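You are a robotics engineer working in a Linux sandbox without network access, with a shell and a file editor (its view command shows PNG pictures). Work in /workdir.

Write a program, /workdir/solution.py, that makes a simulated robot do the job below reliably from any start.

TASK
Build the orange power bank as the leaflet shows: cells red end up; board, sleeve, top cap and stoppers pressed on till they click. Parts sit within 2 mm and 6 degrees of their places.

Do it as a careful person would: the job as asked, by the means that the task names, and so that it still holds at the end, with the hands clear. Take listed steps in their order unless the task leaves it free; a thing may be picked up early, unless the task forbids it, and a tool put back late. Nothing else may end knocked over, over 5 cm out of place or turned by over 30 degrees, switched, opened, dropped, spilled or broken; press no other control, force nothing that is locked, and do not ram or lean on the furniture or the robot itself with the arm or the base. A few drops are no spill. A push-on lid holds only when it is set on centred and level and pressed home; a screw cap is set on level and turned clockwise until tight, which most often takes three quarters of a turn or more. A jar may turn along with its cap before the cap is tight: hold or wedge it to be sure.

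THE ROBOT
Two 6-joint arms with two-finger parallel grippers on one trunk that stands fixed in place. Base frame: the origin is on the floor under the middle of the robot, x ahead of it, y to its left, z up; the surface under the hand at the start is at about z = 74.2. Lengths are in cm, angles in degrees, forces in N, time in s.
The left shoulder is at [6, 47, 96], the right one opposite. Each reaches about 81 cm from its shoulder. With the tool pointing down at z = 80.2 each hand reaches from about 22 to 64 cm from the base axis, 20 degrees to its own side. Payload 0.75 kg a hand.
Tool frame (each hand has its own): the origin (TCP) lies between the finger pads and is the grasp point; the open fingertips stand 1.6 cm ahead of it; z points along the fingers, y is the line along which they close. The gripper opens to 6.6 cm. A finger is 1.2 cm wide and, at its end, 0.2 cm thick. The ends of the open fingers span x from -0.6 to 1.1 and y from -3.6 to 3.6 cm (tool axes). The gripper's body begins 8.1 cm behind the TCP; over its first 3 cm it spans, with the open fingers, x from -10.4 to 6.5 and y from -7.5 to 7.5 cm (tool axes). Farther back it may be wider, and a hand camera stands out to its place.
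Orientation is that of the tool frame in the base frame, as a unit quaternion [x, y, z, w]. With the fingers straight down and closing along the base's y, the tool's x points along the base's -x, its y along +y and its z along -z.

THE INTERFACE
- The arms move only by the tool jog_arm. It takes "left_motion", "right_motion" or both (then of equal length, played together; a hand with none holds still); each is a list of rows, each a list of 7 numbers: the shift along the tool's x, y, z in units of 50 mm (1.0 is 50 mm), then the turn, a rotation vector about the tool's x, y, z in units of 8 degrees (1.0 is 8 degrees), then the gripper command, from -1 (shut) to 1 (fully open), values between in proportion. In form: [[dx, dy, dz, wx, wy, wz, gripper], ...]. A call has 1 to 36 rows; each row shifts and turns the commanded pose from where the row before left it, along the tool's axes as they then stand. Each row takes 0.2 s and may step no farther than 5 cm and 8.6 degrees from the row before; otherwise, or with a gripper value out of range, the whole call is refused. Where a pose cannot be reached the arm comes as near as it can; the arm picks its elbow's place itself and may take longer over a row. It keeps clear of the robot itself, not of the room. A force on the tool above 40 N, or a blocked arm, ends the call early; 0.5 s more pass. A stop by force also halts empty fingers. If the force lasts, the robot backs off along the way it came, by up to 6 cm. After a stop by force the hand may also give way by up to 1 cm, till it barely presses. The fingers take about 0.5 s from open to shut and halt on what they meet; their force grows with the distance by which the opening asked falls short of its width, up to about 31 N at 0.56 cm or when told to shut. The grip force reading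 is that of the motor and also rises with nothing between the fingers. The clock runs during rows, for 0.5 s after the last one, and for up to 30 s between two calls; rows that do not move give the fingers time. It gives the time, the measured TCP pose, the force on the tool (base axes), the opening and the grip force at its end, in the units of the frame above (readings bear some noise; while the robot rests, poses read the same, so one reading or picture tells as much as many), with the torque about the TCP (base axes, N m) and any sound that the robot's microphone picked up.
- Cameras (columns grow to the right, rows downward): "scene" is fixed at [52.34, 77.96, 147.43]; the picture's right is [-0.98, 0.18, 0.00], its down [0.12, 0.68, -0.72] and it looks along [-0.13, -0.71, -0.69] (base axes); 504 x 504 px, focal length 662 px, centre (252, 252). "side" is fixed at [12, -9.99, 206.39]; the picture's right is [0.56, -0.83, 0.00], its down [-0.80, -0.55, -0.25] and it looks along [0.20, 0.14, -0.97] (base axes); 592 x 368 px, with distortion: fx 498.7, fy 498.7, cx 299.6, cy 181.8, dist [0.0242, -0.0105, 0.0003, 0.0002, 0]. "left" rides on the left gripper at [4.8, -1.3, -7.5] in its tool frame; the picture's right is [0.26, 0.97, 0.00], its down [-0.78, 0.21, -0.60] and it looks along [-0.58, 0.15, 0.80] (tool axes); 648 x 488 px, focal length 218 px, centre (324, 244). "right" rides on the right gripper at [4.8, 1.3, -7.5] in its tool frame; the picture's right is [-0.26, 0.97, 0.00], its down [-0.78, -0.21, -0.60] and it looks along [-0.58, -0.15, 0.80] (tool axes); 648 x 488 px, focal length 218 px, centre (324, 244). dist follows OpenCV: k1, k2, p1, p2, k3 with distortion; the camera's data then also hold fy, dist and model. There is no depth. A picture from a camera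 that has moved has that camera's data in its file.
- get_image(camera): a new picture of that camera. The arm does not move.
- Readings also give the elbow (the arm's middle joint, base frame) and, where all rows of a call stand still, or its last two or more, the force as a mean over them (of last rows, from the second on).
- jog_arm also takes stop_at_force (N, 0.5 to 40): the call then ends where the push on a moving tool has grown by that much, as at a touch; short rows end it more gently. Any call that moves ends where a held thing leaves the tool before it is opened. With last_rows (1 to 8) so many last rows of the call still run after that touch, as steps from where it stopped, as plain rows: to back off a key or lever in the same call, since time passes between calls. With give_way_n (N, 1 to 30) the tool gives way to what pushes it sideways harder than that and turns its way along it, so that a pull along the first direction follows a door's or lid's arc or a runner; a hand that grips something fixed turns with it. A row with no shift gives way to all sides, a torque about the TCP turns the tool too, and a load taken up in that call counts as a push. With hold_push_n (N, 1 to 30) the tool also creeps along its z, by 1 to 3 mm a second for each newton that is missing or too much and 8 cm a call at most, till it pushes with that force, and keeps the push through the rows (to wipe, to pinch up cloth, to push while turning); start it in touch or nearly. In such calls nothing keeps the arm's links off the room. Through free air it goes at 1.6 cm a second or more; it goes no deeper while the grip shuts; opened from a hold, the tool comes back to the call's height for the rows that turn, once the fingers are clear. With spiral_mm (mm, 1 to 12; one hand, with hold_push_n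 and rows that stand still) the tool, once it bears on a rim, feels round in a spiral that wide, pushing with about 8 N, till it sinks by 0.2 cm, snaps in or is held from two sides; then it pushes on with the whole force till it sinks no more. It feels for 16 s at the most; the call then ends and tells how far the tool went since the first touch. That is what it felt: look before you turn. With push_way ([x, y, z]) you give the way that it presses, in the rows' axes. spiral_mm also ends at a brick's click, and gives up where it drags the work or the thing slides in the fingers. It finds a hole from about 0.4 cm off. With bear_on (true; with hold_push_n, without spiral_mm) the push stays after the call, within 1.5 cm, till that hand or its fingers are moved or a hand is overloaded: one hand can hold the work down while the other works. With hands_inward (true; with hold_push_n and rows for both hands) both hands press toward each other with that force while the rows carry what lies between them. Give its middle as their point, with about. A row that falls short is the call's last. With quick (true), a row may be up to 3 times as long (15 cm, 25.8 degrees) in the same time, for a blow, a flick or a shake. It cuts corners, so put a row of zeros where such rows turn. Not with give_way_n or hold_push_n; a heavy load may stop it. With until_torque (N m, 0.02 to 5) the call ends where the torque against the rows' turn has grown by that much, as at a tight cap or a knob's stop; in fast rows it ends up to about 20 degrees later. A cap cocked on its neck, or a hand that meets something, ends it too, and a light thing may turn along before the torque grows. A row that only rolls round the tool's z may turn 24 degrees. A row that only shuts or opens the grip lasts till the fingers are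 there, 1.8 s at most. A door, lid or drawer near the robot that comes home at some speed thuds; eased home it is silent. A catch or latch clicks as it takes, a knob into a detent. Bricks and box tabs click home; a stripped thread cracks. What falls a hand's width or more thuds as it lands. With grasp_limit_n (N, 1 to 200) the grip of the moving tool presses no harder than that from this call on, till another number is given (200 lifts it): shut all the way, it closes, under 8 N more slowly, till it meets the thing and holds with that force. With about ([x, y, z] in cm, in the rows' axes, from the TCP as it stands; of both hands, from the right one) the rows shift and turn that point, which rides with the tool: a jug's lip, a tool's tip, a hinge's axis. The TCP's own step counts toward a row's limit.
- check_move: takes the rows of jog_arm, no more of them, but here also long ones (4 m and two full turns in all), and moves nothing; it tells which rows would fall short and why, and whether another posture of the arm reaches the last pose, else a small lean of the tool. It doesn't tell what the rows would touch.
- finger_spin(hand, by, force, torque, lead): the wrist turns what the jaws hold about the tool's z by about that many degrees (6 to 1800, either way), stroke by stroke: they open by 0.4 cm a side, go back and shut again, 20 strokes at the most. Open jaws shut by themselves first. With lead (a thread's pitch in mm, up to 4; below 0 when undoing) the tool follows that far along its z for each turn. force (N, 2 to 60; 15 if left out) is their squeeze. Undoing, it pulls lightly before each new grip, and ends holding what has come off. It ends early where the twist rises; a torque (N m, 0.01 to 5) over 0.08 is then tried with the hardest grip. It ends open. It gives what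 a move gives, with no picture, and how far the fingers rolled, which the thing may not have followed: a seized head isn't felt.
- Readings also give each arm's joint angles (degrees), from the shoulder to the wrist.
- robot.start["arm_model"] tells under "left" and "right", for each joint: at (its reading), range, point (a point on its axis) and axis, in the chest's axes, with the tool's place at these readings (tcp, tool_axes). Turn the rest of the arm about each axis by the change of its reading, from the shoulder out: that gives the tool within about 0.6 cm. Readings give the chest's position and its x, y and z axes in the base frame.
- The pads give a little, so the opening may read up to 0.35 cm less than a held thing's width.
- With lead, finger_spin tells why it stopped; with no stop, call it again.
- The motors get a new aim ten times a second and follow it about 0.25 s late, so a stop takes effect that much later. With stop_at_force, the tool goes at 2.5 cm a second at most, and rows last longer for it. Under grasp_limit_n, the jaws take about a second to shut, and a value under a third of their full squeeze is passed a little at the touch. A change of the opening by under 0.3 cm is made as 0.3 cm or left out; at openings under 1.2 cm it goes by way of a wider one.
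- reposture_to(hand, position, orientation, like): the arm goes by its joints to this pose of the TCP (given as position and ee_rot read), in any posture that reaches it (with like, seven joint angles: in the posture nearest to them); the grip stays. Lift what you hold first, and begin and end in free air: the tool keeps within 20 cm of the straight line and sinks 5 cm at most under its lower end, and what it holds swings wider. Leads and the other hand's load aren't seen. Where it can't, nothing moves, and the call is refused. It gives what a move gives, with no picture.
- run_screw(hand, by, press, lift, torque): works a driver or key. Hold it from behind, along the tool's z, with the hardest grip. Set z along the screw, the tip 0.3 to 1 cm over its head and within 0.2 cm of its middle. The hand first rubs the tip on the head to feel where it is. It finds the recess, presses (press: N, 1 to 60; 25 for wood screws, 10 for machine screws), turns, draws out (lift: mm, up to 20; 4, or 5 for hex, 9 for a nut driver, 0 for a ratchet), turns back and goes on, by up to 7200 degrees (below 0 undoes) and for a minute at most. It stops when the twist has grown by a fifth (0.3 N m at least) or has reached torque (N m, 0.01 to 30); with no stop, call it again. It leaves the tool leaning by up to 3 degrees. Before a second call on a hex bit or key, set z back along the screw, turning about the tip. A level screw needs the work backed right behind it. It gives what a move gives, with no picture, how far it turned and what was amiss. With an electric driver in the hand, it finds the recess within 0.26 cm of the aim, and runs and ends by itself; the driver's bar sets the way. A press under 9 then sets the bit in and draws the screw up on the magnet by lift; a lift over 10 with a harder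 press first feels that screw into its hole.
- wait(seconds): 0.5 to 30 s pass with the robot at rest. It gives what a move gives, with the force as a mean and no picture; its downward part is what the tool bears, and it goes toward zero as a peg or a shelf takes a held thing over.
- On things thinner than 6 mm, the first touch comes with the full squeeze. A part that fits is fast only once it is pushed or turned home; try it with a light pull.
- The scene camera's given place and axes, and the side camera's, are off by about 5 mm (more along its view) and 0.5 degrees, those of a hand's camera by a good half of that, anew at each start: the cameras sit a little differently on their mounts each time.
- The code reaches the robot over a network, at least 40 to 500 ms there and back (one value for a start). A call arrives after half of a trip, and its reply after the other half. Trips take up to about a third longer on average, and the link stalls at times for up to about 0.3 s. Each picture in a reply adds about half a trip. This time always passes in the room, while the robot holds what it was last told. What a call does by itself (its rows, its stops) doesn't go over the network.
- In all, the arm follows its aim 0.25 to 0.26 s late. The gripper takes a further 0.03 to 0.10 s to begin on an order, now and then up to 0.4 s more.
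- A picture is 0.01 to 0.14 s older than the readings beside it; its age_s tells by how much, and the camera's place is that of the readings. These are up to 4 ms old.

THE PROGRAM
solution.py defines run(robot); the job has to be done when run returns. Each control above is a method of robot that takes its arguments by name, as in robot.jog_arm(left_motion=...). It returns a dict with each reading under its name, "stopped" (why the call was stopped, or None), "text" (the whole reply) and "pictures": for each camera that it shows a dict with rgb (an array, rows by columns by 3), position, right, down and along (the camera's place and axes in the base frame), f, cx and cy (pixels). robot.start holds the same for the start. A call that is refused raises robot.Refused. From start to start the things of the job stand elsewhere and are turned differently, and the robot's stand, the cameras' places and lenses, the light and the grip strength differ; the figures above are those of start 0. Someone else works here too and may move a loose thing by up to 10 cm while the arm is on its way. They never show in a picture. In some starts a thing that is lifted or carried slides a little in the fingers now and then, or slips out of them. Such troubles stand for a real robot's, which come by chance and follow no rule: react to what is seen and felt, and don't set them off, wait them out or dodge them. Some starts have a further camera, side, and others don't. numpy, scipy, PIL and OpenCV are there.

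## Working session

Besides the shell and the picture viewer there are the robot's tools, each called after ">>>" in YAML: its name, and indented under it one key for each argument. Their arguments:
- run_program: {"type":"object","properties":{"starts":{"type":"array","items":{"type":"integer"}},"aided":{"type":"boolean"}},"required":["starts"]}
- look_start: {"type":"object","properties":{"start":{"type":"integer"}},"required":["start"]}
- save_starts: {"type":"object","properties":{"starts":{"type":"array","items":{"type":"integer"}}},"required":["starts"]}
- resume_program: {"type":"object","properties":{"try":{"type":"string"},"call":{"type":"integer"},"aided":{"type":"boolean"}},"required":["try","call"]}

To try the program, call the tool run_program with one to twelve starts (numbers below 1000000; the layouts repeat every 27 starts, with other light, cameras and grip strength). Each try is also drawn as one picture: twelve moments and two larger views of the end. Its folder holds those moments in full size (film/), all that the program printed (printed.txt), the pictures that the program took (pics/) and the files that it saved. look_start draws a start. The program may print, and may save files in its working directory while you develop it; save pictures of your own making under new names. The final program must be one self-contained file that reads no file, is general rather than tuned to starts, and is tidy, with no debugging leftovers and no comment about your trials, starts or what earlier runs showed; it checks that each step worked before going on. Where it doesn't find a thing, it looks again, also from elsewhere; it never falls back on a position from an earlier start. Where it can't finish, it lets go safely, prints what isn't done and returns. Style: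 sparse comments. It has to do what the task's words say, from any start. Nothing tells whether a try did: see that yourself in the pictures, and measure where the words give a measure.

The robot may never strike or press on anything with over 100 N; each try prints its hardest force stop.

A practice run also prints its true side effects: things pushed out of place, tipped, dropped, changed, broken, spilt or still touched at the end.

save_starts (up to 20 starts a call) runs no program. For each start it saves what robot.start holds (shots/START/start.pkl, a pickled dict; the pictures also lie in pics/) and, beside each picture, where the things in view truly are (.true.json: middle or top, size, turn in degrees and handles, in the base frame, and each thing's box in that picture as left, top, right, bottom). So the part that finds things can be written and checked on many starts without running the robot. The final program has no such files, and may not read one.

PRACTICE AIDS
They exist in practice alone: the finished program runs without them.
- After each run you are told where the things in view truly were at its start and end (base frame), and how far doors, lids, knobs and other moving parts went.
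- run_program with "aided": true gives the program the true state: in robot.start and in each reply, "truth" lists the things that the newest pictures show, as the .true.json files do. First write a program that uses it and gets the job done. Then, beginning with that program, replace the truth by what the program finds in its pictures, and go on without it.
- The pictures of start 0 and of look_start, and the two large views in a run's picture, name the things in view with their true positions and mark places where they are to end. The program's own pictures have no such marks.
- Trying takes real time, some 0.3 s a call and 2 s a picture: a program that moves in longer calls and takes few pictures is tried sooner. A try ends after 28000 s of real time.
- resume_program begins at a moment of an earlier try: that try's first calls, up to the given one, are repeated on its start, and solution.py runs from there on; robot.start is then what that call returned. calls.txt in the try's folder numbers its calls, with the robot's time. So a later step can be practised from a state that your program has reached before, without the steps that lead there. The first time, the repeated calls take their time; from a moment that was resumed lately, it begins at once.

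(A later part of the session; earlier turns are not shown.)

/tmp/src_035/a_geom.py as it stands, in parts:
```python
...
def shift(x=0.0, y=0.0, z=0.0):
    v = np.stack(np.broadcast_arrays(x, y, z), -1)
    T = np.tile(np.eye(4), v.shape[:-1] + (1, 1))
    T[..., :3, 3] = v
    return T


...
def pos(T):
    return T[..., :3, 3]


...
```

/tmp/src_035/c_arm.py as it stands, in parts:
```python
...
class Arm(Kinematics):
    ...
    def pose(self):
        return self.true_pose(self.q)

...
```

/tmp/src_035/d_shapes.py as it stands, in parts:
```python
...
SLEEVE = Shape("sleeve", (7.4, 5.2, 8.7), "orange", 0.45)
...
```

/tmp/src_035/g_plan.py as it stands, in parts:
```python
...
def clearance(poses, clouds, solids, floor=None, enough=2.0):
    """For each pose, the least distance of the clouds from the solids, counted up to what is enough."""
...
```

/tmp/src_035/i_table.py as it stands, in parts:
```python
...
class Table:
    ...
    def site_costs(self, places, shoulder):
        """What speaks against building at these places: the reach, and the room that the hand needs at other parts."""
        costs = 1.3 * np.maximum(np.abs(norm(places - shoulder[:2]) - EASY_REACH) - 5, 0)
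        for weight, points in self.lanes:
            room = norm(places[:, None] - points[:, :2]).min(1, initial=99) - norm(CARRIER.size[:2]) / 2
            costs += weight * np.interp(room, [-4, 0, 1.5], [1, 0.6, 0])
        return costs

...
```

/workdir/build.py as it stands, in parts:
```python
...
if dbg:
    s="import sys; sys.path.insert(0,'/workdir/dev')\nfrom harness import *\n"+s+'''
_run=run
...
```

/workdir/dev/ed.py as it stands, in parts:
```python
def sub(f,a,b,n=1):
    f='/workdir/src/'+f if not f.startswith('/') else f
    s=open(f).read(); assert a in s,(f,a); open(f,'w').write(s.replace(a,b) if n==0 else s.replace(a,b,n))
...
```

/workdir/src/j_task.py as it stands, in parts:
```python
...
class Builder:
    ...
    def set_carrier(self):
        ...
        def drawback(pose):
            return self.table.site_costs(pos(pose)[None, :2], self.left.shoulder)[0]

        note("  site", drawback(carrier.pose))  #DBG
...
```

```bash
cd /workdir; cat src/g_plan.py
```

```text
from f_calib import *  #DEV


# ---------------------------------------------------------------- room for the hand

TIP = np.array([0.5, 0.0, 1.6])
BACK_OFF = 4.0


def finger_surface():
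    z = np.array([1.6, 1.1, 0.5, -0.2, -1, -2, -3, -4, -5, -6, -7])
    low = np.interp(-z, [-1.6, -0.8, 1.9, 5.9], [-0.1, -0.6, -1.6, -3.2])
    high = np.interp(-z, [-1.6, 4.0, 4.6], [1.05, 2.15, 2.75])
    inner = np.interp(-z, [0.6, 5.9], [0, 0.5])
    outer = np.interp(-z, [-1.6, 4.4], [0.25, 2.35])
    return np.vstack([np.c_[low + (high - low) * t, y, z] for t in (0, 0.33, 0.67, 1) for y in (inner, outer)])


FINGER_SURFACE = finger_surface()
BODY_SURFACE = np.vstack([grid(np.linspace(-10.4, 6.5, 11), np.linspace(-7.5, 7.5, 9), [-8.1]),
                          prism(16.9, 15, -13, -10.5, at=(-1.95, 0)).surface(2.5),
                          prism(10, 10, -24, -16).surface(3.0), grid([4, 7.5], [-3, 0, 3], [-6.8])])


def hand_clouds(opening):
    """Points on the fingers and on the hand's body, each with the extra room that they need."""
    finger = FINGER_SURFACE + [0, opening / 2, 0]
    return [(np.vstack([finger, finger * [1, -1, 1]]), 0.0), (BODY_SURFACE, 0.6)]


def clearance(poses, clouds, solids, floor=None, enough=2.0):
    """For each pose, the least distance of the clouds from the solids, counted up to what is enough."""
    room = np.full(len(poses), enough)
    for cloud, extra in clouds:
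        points = apply(poses, cloud)
        middle = (cloud.min(0) + cloud.max(0)) / 2
        centres, radius = apply(poses, middle)[:, 0], norm(cloud - middle).max()
        lowest = points[..., 2].min(1)
        if floor is not None:
            room = np.minimum(room, lowest - floor - 1.3 * extra)
        for solid in solids:
            top = pos(solid.pose)[2] + np.abs(solid.pose[2, :3]) @ solid.half
            near = (np.maximum(solid.distance(centres) - radius, lowest - top) - extra < room) & (room > 0)
            if near.any():
                room[near] = np.minimum(room[near], solid.distance(points[near]).min(1) - extra)
    return room


def strain(arm, poses):
    """How awkward the poses are for the arm, or how like one that went wrong; infinite where it cannot take them."""
    q = np.nan_to_num(arm.readings_for(poses) / DEG, nan=999)
    inside = np.minimum(q - arm.limits[:, 0] / DEG, arm.limits[:, 1] / DEG - q).min(-1)
    able = (inside > 5) & (q[..., 2] > 22) & (q[..., 2] < 160) & (q[..., 4] > 15) & (np.abs(q[..., 3]) < 100)
    lean = np.arccos(np.clip(-poses[..., 2, 2], -1, 1)) / DEG
    cost = ((lean / 25) ** 2 + np.maximum(42 - q[..., 2], 0) / 8 + np.maximum(40 - q[..., 4], 0) / 8
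            + np.maximum(25 - inside, 0) / 15 + (q[..., 5] / 220) ** 2)
    for T in arm.mishaps:
        apart, across = norm(pos(poses @ shift(*TIP)) - apply(T, TIP)[0]), norm(np.cross(poses[..., :3, 1], T[:3, 1]))
        cost += 45 * np.exp(-apart ** 2 - (across / 0.35) ** 2)
    return np.where(able, cost, np.inf)


def viewpoints(arm, place, distance, count, clouds, solids):
    """Poses that look at a place from different sides, from about that distance."""
    yaw, roll, lean, far = grid(np.arange(0, 360, 30) * DEG, span(0.5, 0.25), span(0.5, 0.25), (0, 4, 9, 16)).T
    poses = placed(*place, yaw) @ turn(0, roll) @ turn(1, lean) @ DOWN @ shift(z=-distance - far)
    costs = strain(arm, poses) / 2 + far
    poses, costs = poses[np.isfinite(costs)], costs[np.isfinite(costs)]
    eyes = pos(poses @ arm.mount)
    costs[clearance(poses, clouds, solids, MAT_Z) < 1.5] = np.inf
    costs += [6 * hidden(place[None], eye, [solid for solid in solids if 0.5 < solid.distance(place) < 8])[0]
              for eye in eyes]
    chosen = []
    while len(chosen) < count and np.isfinite(costs).any():
        chosen.append(costs.argmin())
        costs += 10 * np.exp(-(norm(unit(eyes - place) - unit(eyes[chosen[-1]] - place)) / 0.5) ** 2)
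    return poses[sorted(chosen, key=lambda k: arm.readings_for(poses[k])[5])]


def lifts(arm, T, room, margin):
    """Poses straight above one, or nearer to the shoulder where the arm's reach asks for it, with a clear way."""
    inward = unit((arm.shoulder - pos(T)) * [1, 1, 0])
    found, needed = [(0, T)], min(room(T[None]), margin) - 0.2
    for height in (2, 4, 7, 10, 14, 19):
        options = shift(*(np.outer([0, 0.25, 0.5], inward) + UP).T * height) @ T
        found += [(height, option) for option in options[np.isfinite(strain(arm, options))]
                  if room(blend(T, option, np.arange(0.5, height) / height)) > needed][:1]
    return found


def route(arm, goal, clouds, solids, floor, step, margin):
    """The lowest clear way to a pose, if there is one: up, across and down."""
    ends = [lifts(arm, T, lambda poses: clearance(poses, clouds, solids).min(), 0.5) for T in (arm.pose, goal)]
    for (up, A), (down, B) in sorted(itertools.product(*ends), key=lambda p: p[0][0] + p[1][0]):
        start, end = arm.readings_for(A), arm.readings_for(B)
        if not np.isfinite([start, end]).all():
            continue
        close = arm.true_pose(arm.sweep(start, end, 1.2))
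        if clearance(close, clouds, solids, floor).min() < margin:
            continue
        path = [arm.straight(arm.pose, A, 2.0), [start]] * (up > 0) + [arm.sweep(start, end, step)]
        path += [[end], arm.straight(B, goal, 2.0)] * (down > 0)
        path = np.vstack(path)
        if np.isfinite(path).all():
            return path
    return None


# ---------------------------------------------------------------- ways to hold the parts

# A pose of the tool in the part's frame. Only with a firm grasp is a part built in.
GRASP = np.dtype([("pose", float, (4, 4)), ("square", float, (4, 4)), ("width", float), ("opening", float),
                  ("cost", float), ("firm", bool), ("skew", float)])
Plan = collections.namedtuple("Plan", "cost grasp goal")
LEANS, ALL_ROUND = np.arange(-54, 55, 6), np.arange(-174, 181, 6)


def pinches(frames, leans, width, depths, gape=1.6, cost=0.0, firm=True):
    """Grasps that close along the y of a frame, from either side, the fingertips that deep beyond its origin."""
    frames = np.reshape(frames, (-1, 4, 4))
    index, flip, lean, depth = grid(range(len(frames)), (0, np.pi), np.array(leans) * DEG, depths).T
    grasps = np.zeros(len(index), GRASP).view(np.recarray)
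    grasps.pose = frames[index.astype(int)] @ turn(1, lean) @ turn(2, flip) @ DOWN @ shift(-0.45, 0, depth - TIP[2])
    grasps.square, grasps.width, grasps.opening, grasps.firm = grasps.pose, width, min(width + gape, WIDE), firm
    grasps.cost = cost + 20 * (depths[0] - depth)
    return grasps


def cell_grasps():
    """At the top, the better the less the camera looks along the cell, and at the middle."""
    yaws = np.arange(0, 180, 15) * DEG
    top = pinches(placed(0, 0, 5.9, yaws), ALL_ROUND, 1.8, [0.5], 2.0)
    eyes = unit(apply(top.pose, [4.8, 0, -7.4])[:, 0] - 6.5 * UP)
    top.cost = np.maximum(26 - np.arccos(eyes[:, 2]) / DEG, 0) / 1.5
    top.firm = top.pose[:, 2, 2] < -0.75
    return [top, pinches(placed(0, 0, 3.25, yaws), ALL_ROUND, 1.8, [0.5], 2.0, 1.0, False)]


def sleeve_grasps():
    """Across it, and on a narrow wall with one finger reaching in at either end."""
    x, y = grid((-3.61, 3.61), (-1.6, -1.1, -0.4, 0.4, 1.1, 1.6)).T
    leans = np.array([-58, -52, -45, -38, 38, 45, 52, 58])
    return [pinches(shift(z=7.7), span(24, 6), 5.2, [1.0]),
            pinches(shift([-2.7, 2.7], 0, 7.7), ALL_ROUND, 5.2, [1.0], cost=1.0, firm=False),
            pinches(placed(x, y, 7.9, np.pi / 2), leans, 0.18, [0.7], 2.2, 2.0, False),
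            pinches(placed(x, y, 0.8, np.pi / 2), leans + 180, 0.18, [0.7], 2.2, 2.0, False)]


@functools.cache
def grasps_for(shape):
    across, flatwise = turn(2, np.pi / 2), turn(0, np.pi / 2)
    return np.concatenate({
        CARRIER: lambda: [pinches(shift([-1.5, 0, 1.5], 0, 1.5), LEANS, 4.7, [0.7], 2.0)],
        CELL: cell_grasps,
        FRAME: lambda: [pinches(shift(z=0.55), LEANS, 4.7, [0.3, 0.1], 2.0),
                        pinches(shift([-2.4, 2.4], 0, 0.45), ALL_ROUND, 4.7, [0.2, 0], 2.0, 1.0, False),
                        pinches(shift(0, [-1.6, 1.6], 0.4) @ flatwise, ALL_ROUND, 0.8, [0.5], 2.0, 2.0, False)],
        BOARD: lambda: [pinches(shift(z=1.1) @ across, LEANS, 4.7, [0.45]),
                        pinches(shift([-2, 2], 0, 1.1), ALL_ROUND, 1.45, [0.45], cost=1.0, firm=False),
                        pinches(shift([-2.2, 2.2], 0, 0.08), ALL_ROUND, 3.0, [0.4], cost=3.0, firm=False)],
        SLEEVE: sleeve_grasps,
        CAP: lambda: [pinches(shift(z=0.8), LEANS, 5.2, [0.24, 0.1, -0.1]),
                      pinches(shift([-1.1, 1.1], 0, 0.8), LEANS, 5.2, [0.24, 0.1], cost=2.0),
                      pinches(shift([-2.6, 0, 2.6], 0, 0.7), ALL_ROUND, 5.2, [0.3, 0.15], cost=0.5, firm=False),
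                      pinches(shift(0, [-1.9, 1.9], 0.5) @ flatwise, ALL_ROUND, 1.0, [0.5], 2.0, 2.0, False)],
        STOPPER: lambda: [pinches(shift(z=0.9), ALL_ROUND, 1.8, [0.2, 0.1, 0, -0.12]),
                          pinches(shift(z=0.9) @ across, ALL_ROUND, 1.0, [0.2, 0.1, 0]),
                          pinches(shift(z=0.6) @ flatwise, ALL_ROUND, 1.2, [0.3, 0.15], cost=1.0, firm=False)],
    }[shape]()).view(np.recarray)


def grasps_from_above(part, firm):
    """The grasps that suit the way the part lies. If they need not be firm, also some turned a little askew."""
    grasps = grasps_for(part.shape)
    up = part.pose[2, :3]
    axes = up @ grasps.pose[:, :3, :3]
    grasps = grasps[(axes[:, 2] < -0.45) & (np.abs(axes[:, 1]) < 0.55) & (grasps.firm >= firm)]
    if firm or part.shape is CELL and up[2] > 0.7:
        return grasps
    skews = np.array([0, -10, 10, -20, 20, -30, 30])
    skews, grasps = np.tile(skews, len(grasps)), np.repeat(grasps, len(skews))
    tips = shift(*apply(grasps.pose, TIP)[:, 0].T)
    grasps.pose = tips @ twist(np.outer(skews * DEG, np.r_[0, 0, 0, up])) @ inv(tips) @ grasps.pose
    grasps.opening = np.minimum(grasps.opening + np.abs(skews) / 25, WIDE)
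    grasps.cost += np.abs(skews) / 4 + 3 * (skews != 0)
    grasps.skew = skews * DEG
    return grasps


def crowding(room):
    return np.where(room > 0.04, 0.8 / (np.abs(room) + 0.1), np.inf)


def foot(part):
    return min(solid.corners[:, 2].min() for solid in part.solids)


def best_goal(arm, places, width, costs, solids, release=(0.0,), bound=np.inf):
    """The best of the poses in which the hand may let a part go, at these heights above them: cost and index."""
    costs = costs + (strain(arm, places) + strain(arm, raised(places, 3))) / 2
    clouds, best = hand_clouds(width + 0.6) + hand_clouds(max(width - 0.2, 0))[:1], None
    likely = np.flatnonzero(costs < bound)
    for cloud, extra in clouds:
        lowest = (places[likely, 2, :3] @ cloud.T).min(1) + places[likely, 2, 3]
        likely = likely[lowest - 1.3 * extra > MAT_Z - 0.05]
    for k in likely[np.argsort(costs[likely])][:24]:
        if costs[k] + 0.3 >= bound:
            break
        total = costs[k] + np.min(crowding(clearance(shift(z=release) @ places[k], clouds, solids)) + np.array(release))
        if total < bound:
            bound, best = total, k
    return bound, best


def plan_move(arm, part, goals, solids, firm, release=(0.0,), goal_costs=0.0):
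    """The best grasp for taking the part to one of the goals."""
    grasps = grasps_from_above(part, firm)
    picks = part.pose @ grasps.pose
    costs = (strain(arm, picks) + strain(arm, picks @ shift(z=-BACK_OFF)) + strain(arm, raised(picks, 2.5))) / 3
    costs += grasps.cost
    tipped = np.where(norm(goals[:, 2, :3] - part.pose[2, :3]) > 0.5, np.inf, 0)
    best = Plan(np.inf, None, None)
    for i in np.argsort(costs):
        grasp, cost = grasps[i], costs[i]
        if cost + np.min(goal_costs) + 1 >= best.cost:
            break
        way, clouds = picks[i] @ shift(z=[0, -1, -2.5, -BACK_OFF]), hand_clouds(grasp.opening)
        if clearance(way, clouds, part.solids, foot(part) - 0.25).min() < 0.2:
            continue
        cost += crowding(clearance(way, clouds, solids).min())
        if cost < best.cost:
            total, k = best_goal(arm, goals @ grasp.pose, grasp.width, cost + goal_costs + (tipped if grasp.skew else 0),
                                 solids, release, best.cost)
            if k is not None:
                best = Plan(total, grasp, k)
    return best


def prospects(arm, shape, poses, solids):
    """How hard it will be for the arm to take a part on from each of these poses, which all lie alike."""
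    grasps = grasps_for(shape)
    picks = poses[0] @ grasps.pose
    steep = np.minimum(-grasps.pose[:, 2, 2], -picks[:, 2, 2]) - 3 * np.abs(picks[:, 2, 1])
    near = steep > steep.max() - 0.12
    for hands in (picks[near], raised(grasps.pose[near], MAT_Z)):
        steep[near] -= 0.2 * (clearance(hands, hand_clouds(grasps.opening[near].max()), [], MAT_Z - 0.25) < 0.2)
    grasps = grasps[steep > steep.max() - 0.004]
    costs = strain(arm, poses[:, None] @ grasps.pose) + grasps.cost / 20
    picks = poses @ grasps.pose[costs.argmin(1)]
    room = np.minimum(*(clearance(picks @ shift(z=-back), hand_clouds(WIDE), solids) for back in (0, BACK_OFF)))
    return np.minimum(costs.min(1) + crowding(room - 0.5), 25) + 70 * (1 - steep.max())
```

```bash
cd /workdir; cat > /tmp/e2.py <<'E'
import sys; sys.path.insert(0,'/workdir/dev')
from ed import *
sub('j_task.py','''            return self.table.site_costs(pos(pose)[None, :2], self.left.shoulder)[0]
''','''            against_foam = clearance(pose[None], [(SLEEVE.surface, 0)], self.table.foams)[0] < 0.08
            return self.table.site_costs(pos(pose)[None, :2], self.left.shoulder)[0] + 6 * against_foam
''')
sub('g_plan.py','shift([-1.5, 0, 1.5], 0, 1.5)','shift([-1.5, 0, 1.5], 0, 1.7)')
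E
python /tmp/e2.py; python build.py dbg 8 1500
```

```text
2402 lines
```

>>> run_program:
  starts: [156,157,158,159,160,161,163,164,166,169,170]
  aided: true

```text
start 156: the program ran to its end; ended at 1515 s after 644 calls; force stops 1, the hardest at 40 N; side effects: none; picture: runs/036_start156/film.png
truly, at the start (base frame, cm): cell carrier middle [47.1, 6.2, 75.4], turned -58.0 degrees; lithium cell middle [43.7, 38.0, 77.4], turned 88.0 degrees; lithium cell middle [47.0, 29.5, 77.4], turned -50.0 degrees; lithium cell middle [46.4, -6.2, 77.4], turned -138.0 degrees; lithium cell middle [38.0, 30.0, 77.4], turned -34.0 degrees; lithium cell middle [37.1, 21.8, 77.4], turned 162.0 degrees; lithium cell middle [26.7, 34.5, 77.4], turned 6.0 degrees; contact frame middle [37.4, -3.1, 74.8], turned 174.0 degrees; charger board middle [57.4, 4.0, 75.0], turned -17.0 degrees; case sleeve middle [55.8, 34.7, 76.8], turned -77.0 degrees; top cap middle [26.9, 22.2, 74.7], turned 91.0 degrees; dust stopper middle [36.9, 5.1, 74.8], turned -152.0 degrees; dust stopper middle [58.8, -2.0, 74.7], turned 0.0 degrees; upper cover middle [28.5, -14.0, 74.7], turned -90.0 degrees; back shell middle [45.5, -14.5, 75.1], turned -90.0 degrees; lower cover middle [28.5, -24.0, 74.7], turned -90.0 degrees
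truly, at the end (base frame, cm): cell carrier middle [39.3, 12.1, 75.4], turned -62.0 degrees; lithium cell middle [38.3, 11.6, 77.9], turned 59.0 degrees; lithium cell middle [39.2, 14.6, 77.9], turned -48.0 degrees; lithium cell middle [40.2, 12.7, 77.9], turned 28.0 degrees; lithium cell middle [37.3, 13.5, 77.9], turned 153.0 degrees; lithium cell middle [41.3, 10.7, 77.9], turned 18.0 degrees; contact frame middle [39.3, 12.1, 81.3], turned 118.0 degrees; charger board middle [39.3, 12.1, 82.5], turned -62.0 degrees; case sleeve middle [39.3, 12.1, 79.1], turned -62.0 degrees; top cap middle [39.3, 12.1, 83.4], turned 118.0 degrees; dust stopper middle [40.2, 10.4, 84.0], turned 118.0 degrees; dust stopper middle [58.8, -2.0, 74.7], turned 0.0 degrees; back shell middle [45.5, -14.5, 75.1], turned -90.0 degrees; leaflet middle [76.7, 15.0, 87.3], turned -94.0 degrees; upper cover middle [28.5, -14.0, 74.7], turned -90.0 degrees; new battery middle [52.0, -23.5, 75.2], turned -90.0 degrees
too many failures
END calls 644 t 1514.5 cpu 286

start 157: the program ran to its end; ended at 687 s after 323 calls; force stops 0; side effects: none; picture: runs/036_start157/film.png
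truly, at the start (base frame, cm): cell carrier middle [45.6, 7.3, 75.4], turned 7.0 degrees; lithium cell middle [48.0, 33.6, 77.4], turned -46.0 degrees; lithium cell middle [61.7, 33.3, 77.4], turned 147.0 degrees; lithium cell middle [49.8, 15.0, 77.4], turned -92.0 degrees; lithium cell middle [41.6, 41.6, 77.4], turned -27.0 degrees; lithium cell middle [54.7, 39.9, 77.4], turned 114.0 degrees; lithium cell middle [48.0, 28.4, 77.4], turned -76.0 degrees; contact frame middle [60.3, -4.5, 74.8], turned -20.0 degrees; charger board middle [56.1, 16.6, 75.0], turned 98.0 degrees; case sleeve middle [59.0, 5.1, 76.8], turned 59.0 degrees; top cap middle [39.6, 24.1, 74.7], turned 36.0 degrees; dust stopper middle [63.8, 15.9, 74.8], turned 62.0 degrees; dust stopper middle [48.3, -6.0, 74.8], turned -122.0 degrees; upper cover middle [38.5, -14.0, 74.7], turned -90.0 degrees; lower cover middle [38.5, -24.0, 74.7], turned -90.0 degrees; camera window middle [38.0, -31.0, 75.1], turned -90.0 degrees
truly, at the end (base frame, cm): cell carrier middle [41.2, 34.8, 75.4], turned 147.0 degrees; lithium cell middle [41.8, 35.7, 77.9], turned 30.0 degrees; lithium cell middle [40.0, 36.9, 77.9], turned 75.0 degrees; lithium cell middle [43.7, 34.5, 77.9], turned -116.0 degrees; lithium cell middle [42.5, 32.7, 77.9], turned -64.0 degrees; lithium cell middle [40.6, 33.9, 77.9], turned 109.0 degrees; lithium cell middle [38.7, 35.1, 77.9], turned -54.0 degrees; contact frame middle [62.1, -3.8, 74.8], turned -37.0 degrees; charger board middle [56.1, 16.6, 75.0], turned 98.0 degrees; case sleeve middle [59.0, 5.3, 76.8], turned 61.0 degrees; top cap middle [39.6, 24.1, 74.7], turned 36.0 degrees; dust stopper middle [63.8, 15.9, 74.8], turned 62.0 degrees; dust stopper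 middle [48.3, -6.0, 74.8], turned -122.0 degrees; back shell middle [55.5, -14.5, 75.1], turned -90.0 degrees; new battery middle [62.0, -23.5, 75.2], turned -90.0 degrees; flex cable middle [50.0, -24.0, 74.8], turned -90.0 degrees
too many failures
END calls 323 t 686.1 cpu 116

start 158: the program ran to its end; ended at 814 s after 494 calls; force stops 0; side effects: none; picture: runs/036_start158/film.png
truly, at the start (base frame, cm): cell carrier middle [42.5, 17.6, 75.4], turned -79.0 degrees; lithium cell middle [37.8, 34.5, 77.4], turned 26.0 degrees; lithium cell middle [51.9, 24.1, 77.4], turned 83.0 degrees; lithium cell middle [57.5, 20.4, 77.4], turned 146.0 degrees; lithium cell middle [39.9, 41.6, 77.4], turned 45.0 degrees; lithium cell middle [37.8, 27.6, 77.4], turned 168.0 degrees; lithium cell middle [48.9, -6.5, 77.4], turned 9.0 degrees; contact frame middle [38.0, 4.9, 74.8], turned 0.0 degrees; charger board middle [54.7, -0.8, 75.0], turned 174.0 degrees; case sleeve middle [55.4, 8.1, 76.8], turned -65.0 degrees; top cap middle [25.7, 28.7, 74.7], turned -80.0 degrees; dust stopper middle [25.6, 1.7, 74.8], turned 176.0 degrees; dust stopper middle [28.2, 12.2, 74.8], turned 171.0 degrees; upper cover middle [28.5, -14.0, 74.7], turned -90.0 degrees; back shell middle [45.5, -14.5, 75.1], turned -90.0 degrees; flex cable middle [40.0, -24.0, 74.8], turned -90.0 degrees
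truly, at the end (base frame, cm): cell carrier middle [53.9, 40.1, 75.4], turned 77.0 degrees; lithium cell middle [54.5, 37.7, 77.9], turned -64.0 degrees; lithium cell middle [55.0, 39.8, 77.9], turned 32.0 degrees; lithium cell middle [53.4, 42.5, 77.9], turned 88.0 degrees; lithium cell middle [55.5, 42.0, 77.9], turned 124.0 degrees; lithium cell middle [52.9, 40.3, 77.9], turned 178.0 degrees; lithium cell middle [52.4, 38.2, 77.9], turned 103.0 degrees; contact frame middle [53.9, 40.1, 81.3], turned -103.0 degrees; charger board middle [53.9, 40.1, 82.5], turned -104.0 degrees; case sleeve middle [53.9, 40.1, 79.1], turned 77.0 degrees; top cap middle [53.9, 40.1, 83.4], turned 77.0 degrees; dust stopper middle [54.4, 42.0, 84.0], turned -102.0 degrees; dust stopper middle [53.5, 38.1, 84.0], turned -104.0 degrees; speaker box middle [28.5, -37.0, 75.2], turned -90.0 degrees; camera window middle [28.0, -31.0, 75.1], turned -90.0 degrees; board cleaner bottle middle [15.0, 71.3, 103.4], turned 0.0 degrees
The power bank is built.
END calls 494 t 813.5 cpu 176

start 159: the program ran to its end; ended at 999 s after 568 calls; force stops 0; side effects: none; picture: runs/036_start159/film.png
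truly, at the start (base frame, cm): cell carrier middle [50.4, 22.9, 75.4], turned -152.0 degrees; lithium cell middle [50.2, 40.5, 77.4], turned 98.0 degrees; lithium cell middle [56.4, 13.2, 77.4], turned 87.0 degrees; lithium cell middle [56.0, 30.3, 77.4], turned 90.0 degrees; lithium cell middle [37.5, 40.5, 77.4], turned -69.0 degrees; lithium cell middle [39.8, 21.1, 77.4], turned 79.0 degrees; lithium cell middle [26.4, 17.0, 77.4], turned -59.0 degrees; contact frame middle [46.6, 13.6, 74.8], turned -4.0 degrees; charger board middle [35.7, 14.9, 75.0], turned 119.0 degrees; case sleeve middle [50.4, 3.0, 76.8], turned 132.0 degrees; top cap middle [29.3, 42.0, 74.7], turned 15.0 degrees; dust stopper middle [32.8, 1.4, 74.8], turned 121.0 degrees; dust stopper middle [27.9, 21.2, 74.8], turned -38.0 degrees; upper cover middle [28.5, -9.0, 74.7], turned -90.0 degrees; back shell middle [45.5, -9.5, 75.1], turned -90.0 degrees; lower cover middle [28.5, -19.0, 74.7], turned -90.0 degrees
truly, at the end (base frame, cm): cell carrier middle [34.0, 28.3, 75.4], turned 1.0 degrees; lithium cell middle [36.3, 27.2, 77.9], turned 102.0 degrees; lithium cell middle [31.8, 29.4, 77.9], turned 169.0 degrees; lithium cell middle [36.2, 29.4, 77.9], turned -34.0 degrees; lithium cell middle [34.0, 29.4, 77.9], turned 39.0 degrees; lithium cell middle [31.8, 27.2, 77.9], turned -61.0 degrees; lithium cell middle [34.0, 27.2, 77.9], turned -36.0 degrees; contact frame middle [34.0, 28.3, 81.3], turned 1.0 degrees; charger board middle [34.0, 28.3, 82.5], turned 0.0 degrees; case sleeve middle [34.0, 28.3, 79.1], turned -180.0 degrees; top cap middle [34.0, 28.3, 83.4], turned 0.0 degrees; dust stopper middle [36.0, 28.3, 84.0], turned -180.0 degrees; dust stopper middle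 [32.0, 28.3, 84.0], turned 0.0 degrees; speaker box middle [28.5, -32.0, 75.2], turned -90.0 degrees; camera window middle [28.0, -26.0, 75.1], turned -90.0 degrees; lower cover middle [28.5, -19.0, 74.7], turned -90.0 degrees
The power bank is built.
END calls 568 t 998.8 cpu 222

start 160: the program ran to its end; ended at 882 s after 540 calls; force stops 0; side effects: none; picture: runs/036_start160/film.png
truly, at the start (base frame, cm): cell carrier middle [43.6, 10.2, 75.4], turned -98.0 degrees; lithium cell middle [55.8, 40.7, 77.4], turned -27.0 degrees; lithium cell middle [47.0, 29.5, 77.4], turned -50.0 degrees; lithium cell middle [44.4, 20.4, 77.4], turned -123.0 degrees; lithium cell middle [28.6, 42.1, 77.4], turned 169.0 degrees; lithium cell middle [41.0, 29.5, 77.4], turned 70.0 degrees; lithium cell middle [37.3, 14.1, 77.4], turned 175.0 degrees; contact frame middle [55.4, 31.7, 74.8], turned 96.0 degrees; charger board middle [42.0, -5.0, 75.0], turned 153.0 degrees; case sleeve middle [55.3, 15.3, 76.8], turned -99.0 degrees; top cap middle [33.8, 28.6, 74.7], turned -109.0 degrees; dust stopper middle [25.5, 35.1, 74.8], turned 53.0 degrees; dust stopper middle [28.5, 1.9, 74.8], turned 141.0 degrees; upper cover middle [28.5, -14.0, 74.7], turned -90.0 degrees; back shell middle [45.5, -14.5, 75.1], turned -90.0 degrees; flex cable middle [40.0, -24.0, 74.8], turned -90.0 degrees
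truly, at the end (base frame, cm): cell carrier middle [26.1, 6.1, 75.4], turned -43.0 degrees; lithium cell middle [28.4, 5.3, 77.9], turned 152.0 degrees; lithium cell middle [26.8, 6.9, 77.9], turned 29.0 degrees; lithium cell middle [26.9, 3.8, 77.9], turned -135.0 degrees; lithium cell middle [25.2, 8.3, 77.9], turned 93.0 degrees; lithium cell middle [25.3, 5.3, 77.9], turned 14.0 degrees; lithium cell middle [23.7, 6.8, 77.9], turned -174.0 degrees; contact frame middle [26.1, 6.1, 81.3], turned 137.0 degrees; charger board middle [26.1, 6.1, 82.5], turned -43.0 degrees; case sleeve middle [26.1, 6.1, 79.1], turned -43.0 degrees; top cap middle [26.1, 6.1, 83.4], turned -43.0 degrees; dust stopper middle [27.5, 4.7, 84.0], turned -42.0 degrees; dust stopper middle [24.6, 7.4, 84.0], turned 137.0 degrees; speaker box middle [28.5, -37.0, 75.2], turned -90.0 degrees; camera window middle [28.0, -31.0, 75.1], turned -90.0 degrees; lower cover middle [28.5, -24.0, 74.7], turned -90.0 degrees
The power bank is built.
END calls 540 t 881.7 cpu 139

start 161: the program ran to its end; ended at 942 s after 521 calls; force stops 1, the hardest at 40 N; side effects: none; picture: runs/036_start161/film.png
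truly, at the start (base frame, cm): cell carrier middle [47.6, 1.4, 75.4], turned -173.0 degrees; lithium cell middle [53.9, 36.4, 77.4], turned -176.0 degrees; lithium cell middle [52.3, 25.1, 77.4], turned -124.0 degrees; lithium cell middle [36.1, 8.6, 77.4], turned 108.0 degrees; lithium cell middle [41.0, 34.5, 77.4], turned 30.0 degrees; lithium cell middle [29.8, 13.8, 77.4], turned 91.0 degrees; lithium cell middle [36.8, -3.4, 77.4], turned -8.0 degrees; contact frame middle [34.2, 24.9, 74.8], turned 52.0 degrees; charger board middle [56.1, -3.7, 75.0], turned -173.0 degrees; case sleeve middle [43.0, 12.7, 76.8], turned 7.0 degrees; top cap middle [33.0, 37.6, 74.7], turned -145.0 degrees; dust stopper middle [51.9, 11.4, 74.8], turned -173.0 degrees; dust stopper middle [54.9, 31.3, 74.8], turned -74.0 degrees; upper cover middle [28.5, -14.0, 74.7], turned -90.0 degrees; back shell middle [45.5, -14.5, 75.1], turned -90.0 degrees; lower cover middle [28.5, -24.0, 74.7], turned -90.0 degrees
truly, at the end (base frame, cm): cell carrier middle [26.8, 5.5, 75.4], turned -61.0 degrees; lithium cell middle [27.0, 3.1, 77.9], turned 132.0 degrees; lithium cell middle [24.8, 6.9, 77.9], turned -165.0 degrees; lithium cell middle [28.8, 4.2, 77.9], turned 41.0 degrees; lithium cell middle [27.8, 6.1, 77.9], turned 85.0 degrees; lithium cell middle [25.8, 5.0, 77.9], turned 71.0 degrees; lithium cell middle [26.7, 8.0, 77.9], turned -58.0 degrees; contact frame middle [26.8, 5.6, 81.3], turned 119.0 degrees; charger board middle [26.8, 5.6, 82.5], turned 119.0 degrees; case sleeve middle [26.8, 5.6, 79.1], turned 119.0 degrees; top cap middle [26.8, 5.6, 83.4], turned 119.0 degrees; dust stopper middle [25.8, 7.3, 84.0], turned 121.0 degrees; dust stopper middle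 [27.8, 3.8, 84.0], turned -61.0 degrees; speaker box middle [28.5, -37.0, 75.2], turned -90.0 degrees; camera window middle [28.0, -31.0, 75.1], turned -90.0 degrees; lower cover middle [28.5, -24.0, 74.7], turned -90.0 degrees
The power bank is built.
END calls 521 t 941.5 cpu 125

start 163: the program ran to its end; ended at 1183 s after 528 calls; force stops 0; side effects: none; picture: runs/036_start163/film.png
truly, at the start (base frame, cm): cell carrier middle [39.0, 13.7, 75.4], turned 165.0 degrees; lithium cell middle [49.5, 37.7, 77.4], turned 157.0 degrees; lithium cell middle [50.2, 27.3, 77.4], turned 17.0 degrees; lithium cell middle [49.1, 5.8, 77.4], turned -83.0 degrees; lithium cell middle [41.7, 41.7, 77.4], turned -75.0 degrees; lithium cell middle [34.4, 39.4, 77.4], turned 136.0 degrees; lithium cell middle [36.8, 7.4, 77.4], turned -94.0 degrees; contact frame middle [43.5, -3.8, 74.8], turned 92.0 degrees; charger board middle [30.0, -5.9, 75.0], turned -165.0 degrees; case sleeve middle [53.8, 14.1, 76.8], turned -70.0 degrees; top cap middle [26.7, 6.1, 74.7], turned 161.0 degrees; dust stopper middle [37.7, 33.1, 74.8], turned 150.0 degrees; dust stopper middle [53.4, 5.8, 74.8], turned 57.0 degrees; upper cover middle [28.5, -14.0, 74.7], turned -90.0 degrees; back shell middle [45.5, -14.5, 75.1], turned -90.0 degrees; lower cover middle [28.5, -24.0, 74.7], turned -90.0 degrees
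truly, at the end (base frame, cm): cell carrier middle [33.7, 24.9, 75.4], turned 91.0 degrees; lithium cell middle [32.6, 22.6, 77.9], turned 82.0 degrees; lithium cell middle [32.6, 27.1, 77.9], turned 135.0 degrees; lithium cell middle [34.8, 27.1, 77.9], turned -168.0 degrees; lithium cell middle [34.8, 24.9, 77.9], turned -43.0 degrees; contact frame middle [33.7, 24.9, 81.3], turned -88.0 degrees; charger board middle [33.7, 24.9, 82.5], turned -89.0 degrees; case sleeve middle [33.7, 24.9, 79.1], turned -89.0 degrees; top cap middle [33.7, 24.9, 83.4], turned 91.0 degrees; dust stopper middle [33.6, 26.9, 84.0], turned 88.0 degrees; dust stopper middle [33.7, 22.9, 84.0], turned 90.0 degrees; speaker box middle [28.5, -37.0, 75.2], turned -90.0 degrees; camera window middle [28.0, -31.0, 75.1], turned -90.0 degrees; lower cover middle [28.5, -24.0, 74.7], turned -90.0 degrees; board cleaner bottle middle [15.0, 71.3, 103.4], turned 0.0 degrees; flex cable middle [40.0, -24.0, 74.8], turned -90.0 degrees
The power bank is built.
END calls 528 t 1182.8 cpu 175

start 164: the program ran to its end; ended at 720 s after 454 calls; force stops 0; side effects: none; picture: runs/036_start164/film.png
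truly, at the start (base frame, cm): cell carrier middle [50.7, 20.3, 75.4], turned -93.0 degrees; lithium cell middle [61.0, 40.4, 77.4], turned -6.0 degrees; lithium cell middle [59.8, 35.0, 77.4], turned -157.0 degrees; lithium cell middle [61.8, 25.4, 77.4], turned -96.0 degrees; lithium cell middle [49.5, 51.3, 74.9], turned 2.0 degrees; lithium cell middle [33.4, 45.9, 77.4], turned 78.0 degrees; lithium cell middle [42.8, 15.4, 77.4], turned 11.0 degrees; contact frame middle [33.8, 27.5, 74.8], turned -63.0 degrees; charger board middle [62.2, 17.0, 75.0], turned -151.0 degrees; case sleeve middle [54.9, 1.6, 76.8], turned -77.0 degrees; top cap middle [36.1, 39.4, 74.7], turned -23.0 degrees; dust stopper middle [54.9, 43.8, 74.8], turned -125.0 degrees; dust stopper middle [43.8, 20.5, 74.8], turned 59.0 degrees; upper cover middle [33.5, -9.0, 74.7], turned -90.0 degrees; back shell middle [50.5, -9.5, 75.1], turned -90.0 degrees; lower cover middle [33.5, -19.0, 74.7], turned -90.0 degrees
truly, at the end (base frame, cm): cell carrier middle [31.2, 11.6, 75.4], turned -74.0 degrees; lithium cell middle [32.2, 11.9, 77.9], turned 17.0 degrees; lithium cell middle [29.5, 13.5, 77.9], turned 146.0 degrees; lithium cell middle [32.8, 9.8, 77.9], turned -173.0 degrees; lithium cell middle [30.8, 9.2, 77.9], turned 4.0 degrees; lithium cell middle [30.1, 11.3, 77.9], turned -12.0 degrees; contact frame middle [31.2, 11.6, 81.3], turned -74.0 degrees; charger board middle [31.2, 11.6, 82.5], turned 106.0 degrees; case sleeve middle [31.2, 11.6, 79.1], turned -74.0 degrees; top cap middle [31.2, 11.6, 83.4], turned -74.0 degrees; dust stopper middle [30.6, 13.6, 84.0], turned 107.0 degrees; dust stopper middle [31.7, 9.7, 84.0], turned 106.0 degrees; speaker box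 middle [33.5, -32.0, 75.2], turned -90.0 degrees; camera window middle [33.0, -26.0, 75.1], turned -90.0 degrees; lower cover middle [33.5, -19.0, 74.7], turned -90.0 degrees
The power bank is built.
END calls 454 t 720.3 cpu 97

start 166: the program ran to its end; ended at 841 s after 525 calls; force stops 0; side effects: none; picture: runs/036_start166/film.png
truly, at the start (base frame, cm): cell carrier middle [53.9, -3.7, 75.4], turned -165.0 degrees; lithium cell middle [49.2, 37.9, 77.4], turned 5.0 degrees; lithium cell middle [46.7, 20.9, 77.4], turned 171.0 degrees; lithium cell middle [44.6, 13.6, 77.4], turned 169.0 degrees; lithium cell middle [42.4, 39.4, 77.4], turned -149.0 degrees; lithium cell middle [31.7, 23.0, 77.4], turned 95.0 degrees; lithium cell middle [27.6, 22.7, 77.4], turned -57.0 degrees; contact frame middle [34.9, -4.7, 74.8], turned -167.0 degrees; charger board middle [45.1, 6.9, 75.0], turned -131.0 degrees; case sleeve middle [57.8, 19.4, 76.8], turned -120.0 degrees; top cap middle [27.7, 31.7, 74.7], turned 133.0 degrees; dust stopper middle [43.3, 0.8, 74.8], turned 152.0 degrees; dust stopper middle [59.1, 7.5, 74.7], turned 89.0 degrees; upper cover middle [28.5, -14.0, 74.7], turned -90.0 degrees; back shell middle [45.5, -14.5, 75.1], turned -90.0 degrees; lower cover middle [28.5, -24.0, 74.7], turned -90.0 degrees
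truly, at the end (base frame, cm): cell carrier middle [26.0, 5.4, 75.4], turned -78.0 degrees; lithium cell middle [24.5, 7.3, 77.9], turned -66.0 degrees; lithium cell middle [24.9, 5.1, 77.9], turned 106.0 degrees; lithium cell middle [25.4, 3.0, 77.9], turned 136.0 degrees; lithium cell middle [27.1, 5.6, 77.9], turned -134.0 degrees; lithium cell middle [27.5, 3.5, 77.9], turned -30.0 degrees; lithium cell middle [26.6, 7.7, 77.9], turned -135.0 degrees; contact frame middle [26.0, 5.4, 81.3], turned 103.0 degrees; charger board middle [26.0, 5.4, 82.5], turned -78.0 degrees; case sleeve middle [26.0, 5.4, 79.1], turned -78.0 degrees; top cap middle [26.0, 5.4, 83.4], turned 102.0 degrees; dust stopper middle [26.4, 3.4, 84.0], turned 103.0 degrees; dust stopper middle [25.6, 7.3, 84.0], turned -79.0 degrees; speaker box middle [28.5, -37.0, 75.2], turned -90.0 degrees; camera window middle [28.0, -31.0, 75.1], turned -90.0 degrees; lower cover middle [28.5, -24.0, 74.7], turned -90.0 degrees
The power bank is built.
END calls 525 t 841.0 cpu 126

start 169: the program ran to its end; ended at 1101 s after 528 calls; force stops 0; side effects: none; picture: runs/036_start169/film.png
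truly, at the start (base frame, cm): cell carrier middle [33.2, 33.3, 75.4], turned -108.0 degrees; lithium cell middle [45.7, 38.6, 77.4], turned 68.0 degrees; lithium cell middle [47.0, 29.5, 77.4], turned -50.0 degrees; lithium cell middle [57.2, 22.2, 77.4], turned 4.0 degrees; lithium cell middle [34.9, 41.9, 77.4], turned 92.0 degrees; lithium cell middle [34.6, 21.3, 77.4], turned 81.0 degrees; lithium cell middle [26.5, 16.6, 77.4], turned 38.0 degrees; contact frame middle [42.5, 18.4, 74.8], turned -88.0 degrees; charger board middle [41.4, 8.8, 75.0], turned -170.0 degrees; case sleeve middle [44.0, -1.3, 76.8], turned -105.0 degrees; top cap middle [55.9, 35.2, 74.7], turned 76.0 degrees; dust stopper middle [46.9, 6.1, 74.8], turned 32.0 degrees; dust stopper middle [59.4, 6.0, 74.5], turned -9.0 degrees; upper cover middle [28.5, -14.0, 74.7], turned -90.0 degrees; back shell middle [45.5, -14.5, 75.1], turned -90.0 degrees; board cleaner bottle middle [15.0, 71.3, 103.4], turned 0.0 degrees
truly, at the end (base frame, cm): cell carrier middle [33.7, 26.7, 75.4], turned -75.0 degrees; lithium cell middle [33.1, 24.3, 77.9], turned 5.0 degrees; lithium cell middle [32.0, 28.6, 77.9], turned 79.0 degrees; lithium cell middle [34.2, 29.1, 77.9], turned -98.0 degrees; lithium cell middle [35.3, 24.9, 77.9], turned 59.0 degrees; lithium cell middle [32.6, 26.5, 77.9], turned 93.0 degrees; lithium cell middle [34.7, 27.0, 77.9], turned 85.0 degrees; contact frame middle [33.7, 26.7, 81.3], turned -76.0 degrees; charger board middle [33.7, 26.7, 82.5], turned -75.0 degrees; case sleeve middle [33.7, 26.7, 79.1], turned 105.0 degrees; top cap middle [33.7, 26.7, 83.4], turned -75.0 degrees; dust stopper middle [34.2, 24.8, 84.0], turned 105.0 degrees; dust stopper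 middle [60.5, 0.5, 74.5], turned 9.0 degrees; back shell middle [45.5, -14.5, 75.1], turned -90.0 degrees; upper cover middle [28.5, -14.0, 74.7], turned -90.0 degrees; flex cable middle [40.0, -24.0, 74.8], turned -90.0 degrees
too many failures
END calls 528 t 1100.4 cpu 183

start 170: the program ran to its end; ended at 1582 s after 905 calls; force stops 0; side effects: none; picture: runs/036_start170/film.png
truly, at the start (base frame, cm): cell carrier middle [50.4, 9.6, 75.4], turned -52.0 degrees; lithium cell middle [58.8, 39.6, 77.4], turned -142.0 degrees; lithium cell middle [60.2, 33.9, 77.4], turned 102.0 degrees; lithium cell middle [58.5, 22.7, 77.4], turned -37.0 degrees; lithium cell middle [50.6, 40.2, 77.4], turned -23.0 degrees; lithium cell middle [43.0, 32.2, 77.4], turned 161.0 degrees; lithium cell middle [38.7, 16.2, 77.4], turned 135.0 degrees; contact frame middle [39.6, 8.7, 74.8], turned -117.0 degrees; charger board middle [36.3, 0.1, 75.7], turned -99.0 degrees; case sleeve middle [52.7, -2.3, 76.8], turned -55.0 degrees; top cap middle [35.7, 37.3, 74.7], turned 149.0 degrees; dust stopper middle [29.2, 24.6, 74.8], turned 90.0 degrees; dust stopper middle [58.1, 6.2, 74.8], turned -167.0 degrees; upper cover middle [33.5, -14.0, 74.7], turned -90.0 degrees; back shell middle [50.5, -14.5, 75.1], turned -90.0 degrees; lower cover middle [33.5, -24.0, 74.7], turned -90.0 degrees
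truly, at the end (base frame, cm): cell carrier middle [37.1, 25.1, 75.4], turned 12.0 degrees; lithium cell middle [36.9, 26.1, 78.0], turned 45.0 degrees; lithium cell middle [39.0, 26.5, 78.0], turned -23.0 degrees; lithium cell middle [34.8, 25.6, 78.0], turned -44.0 degrees; lithium cell middle [35.2, 23.6, 78.0], turned -179.0 degrees; lithium cell middle [39.5, 24.5, 78.0], turned -157.0 degrees; lithium cell middle [37.4, 24.1, 78.0], turned 135.0 degrees; contact frame middle [37.4, 23.8, 81.9], turned 12.0 degrees; charger board middle [37.6, 23.0, 82.7], turned -168.0 degrees; case sleeve middle [37.2, 24.6, 80.0], turned -168.0 degrees; top cap middle [35.7, 37.3, 74.7], turned 149.0 degrees; dust stopper middle [29.2, 24.6, 74.8], turned 90.0 degrees; dust stopper middle [58.1, 6.2, 74.8], turned -167.0 degrees; speaker box middle [33.5, -37.0, 75.2], turned -90.0 degrees; board cleaner bottle middle [20.0, 71.3, 103.4], turned 0.0 degrees; camera window middle [33.0, -31.0, 75.1], turned -90.0 degrees
Stopped: the sleeve is not seen in its seat. Not done: sleeve, top cap, stopper 1, stopper 2.
END calls 905 t 1582.0 cpu 150
```

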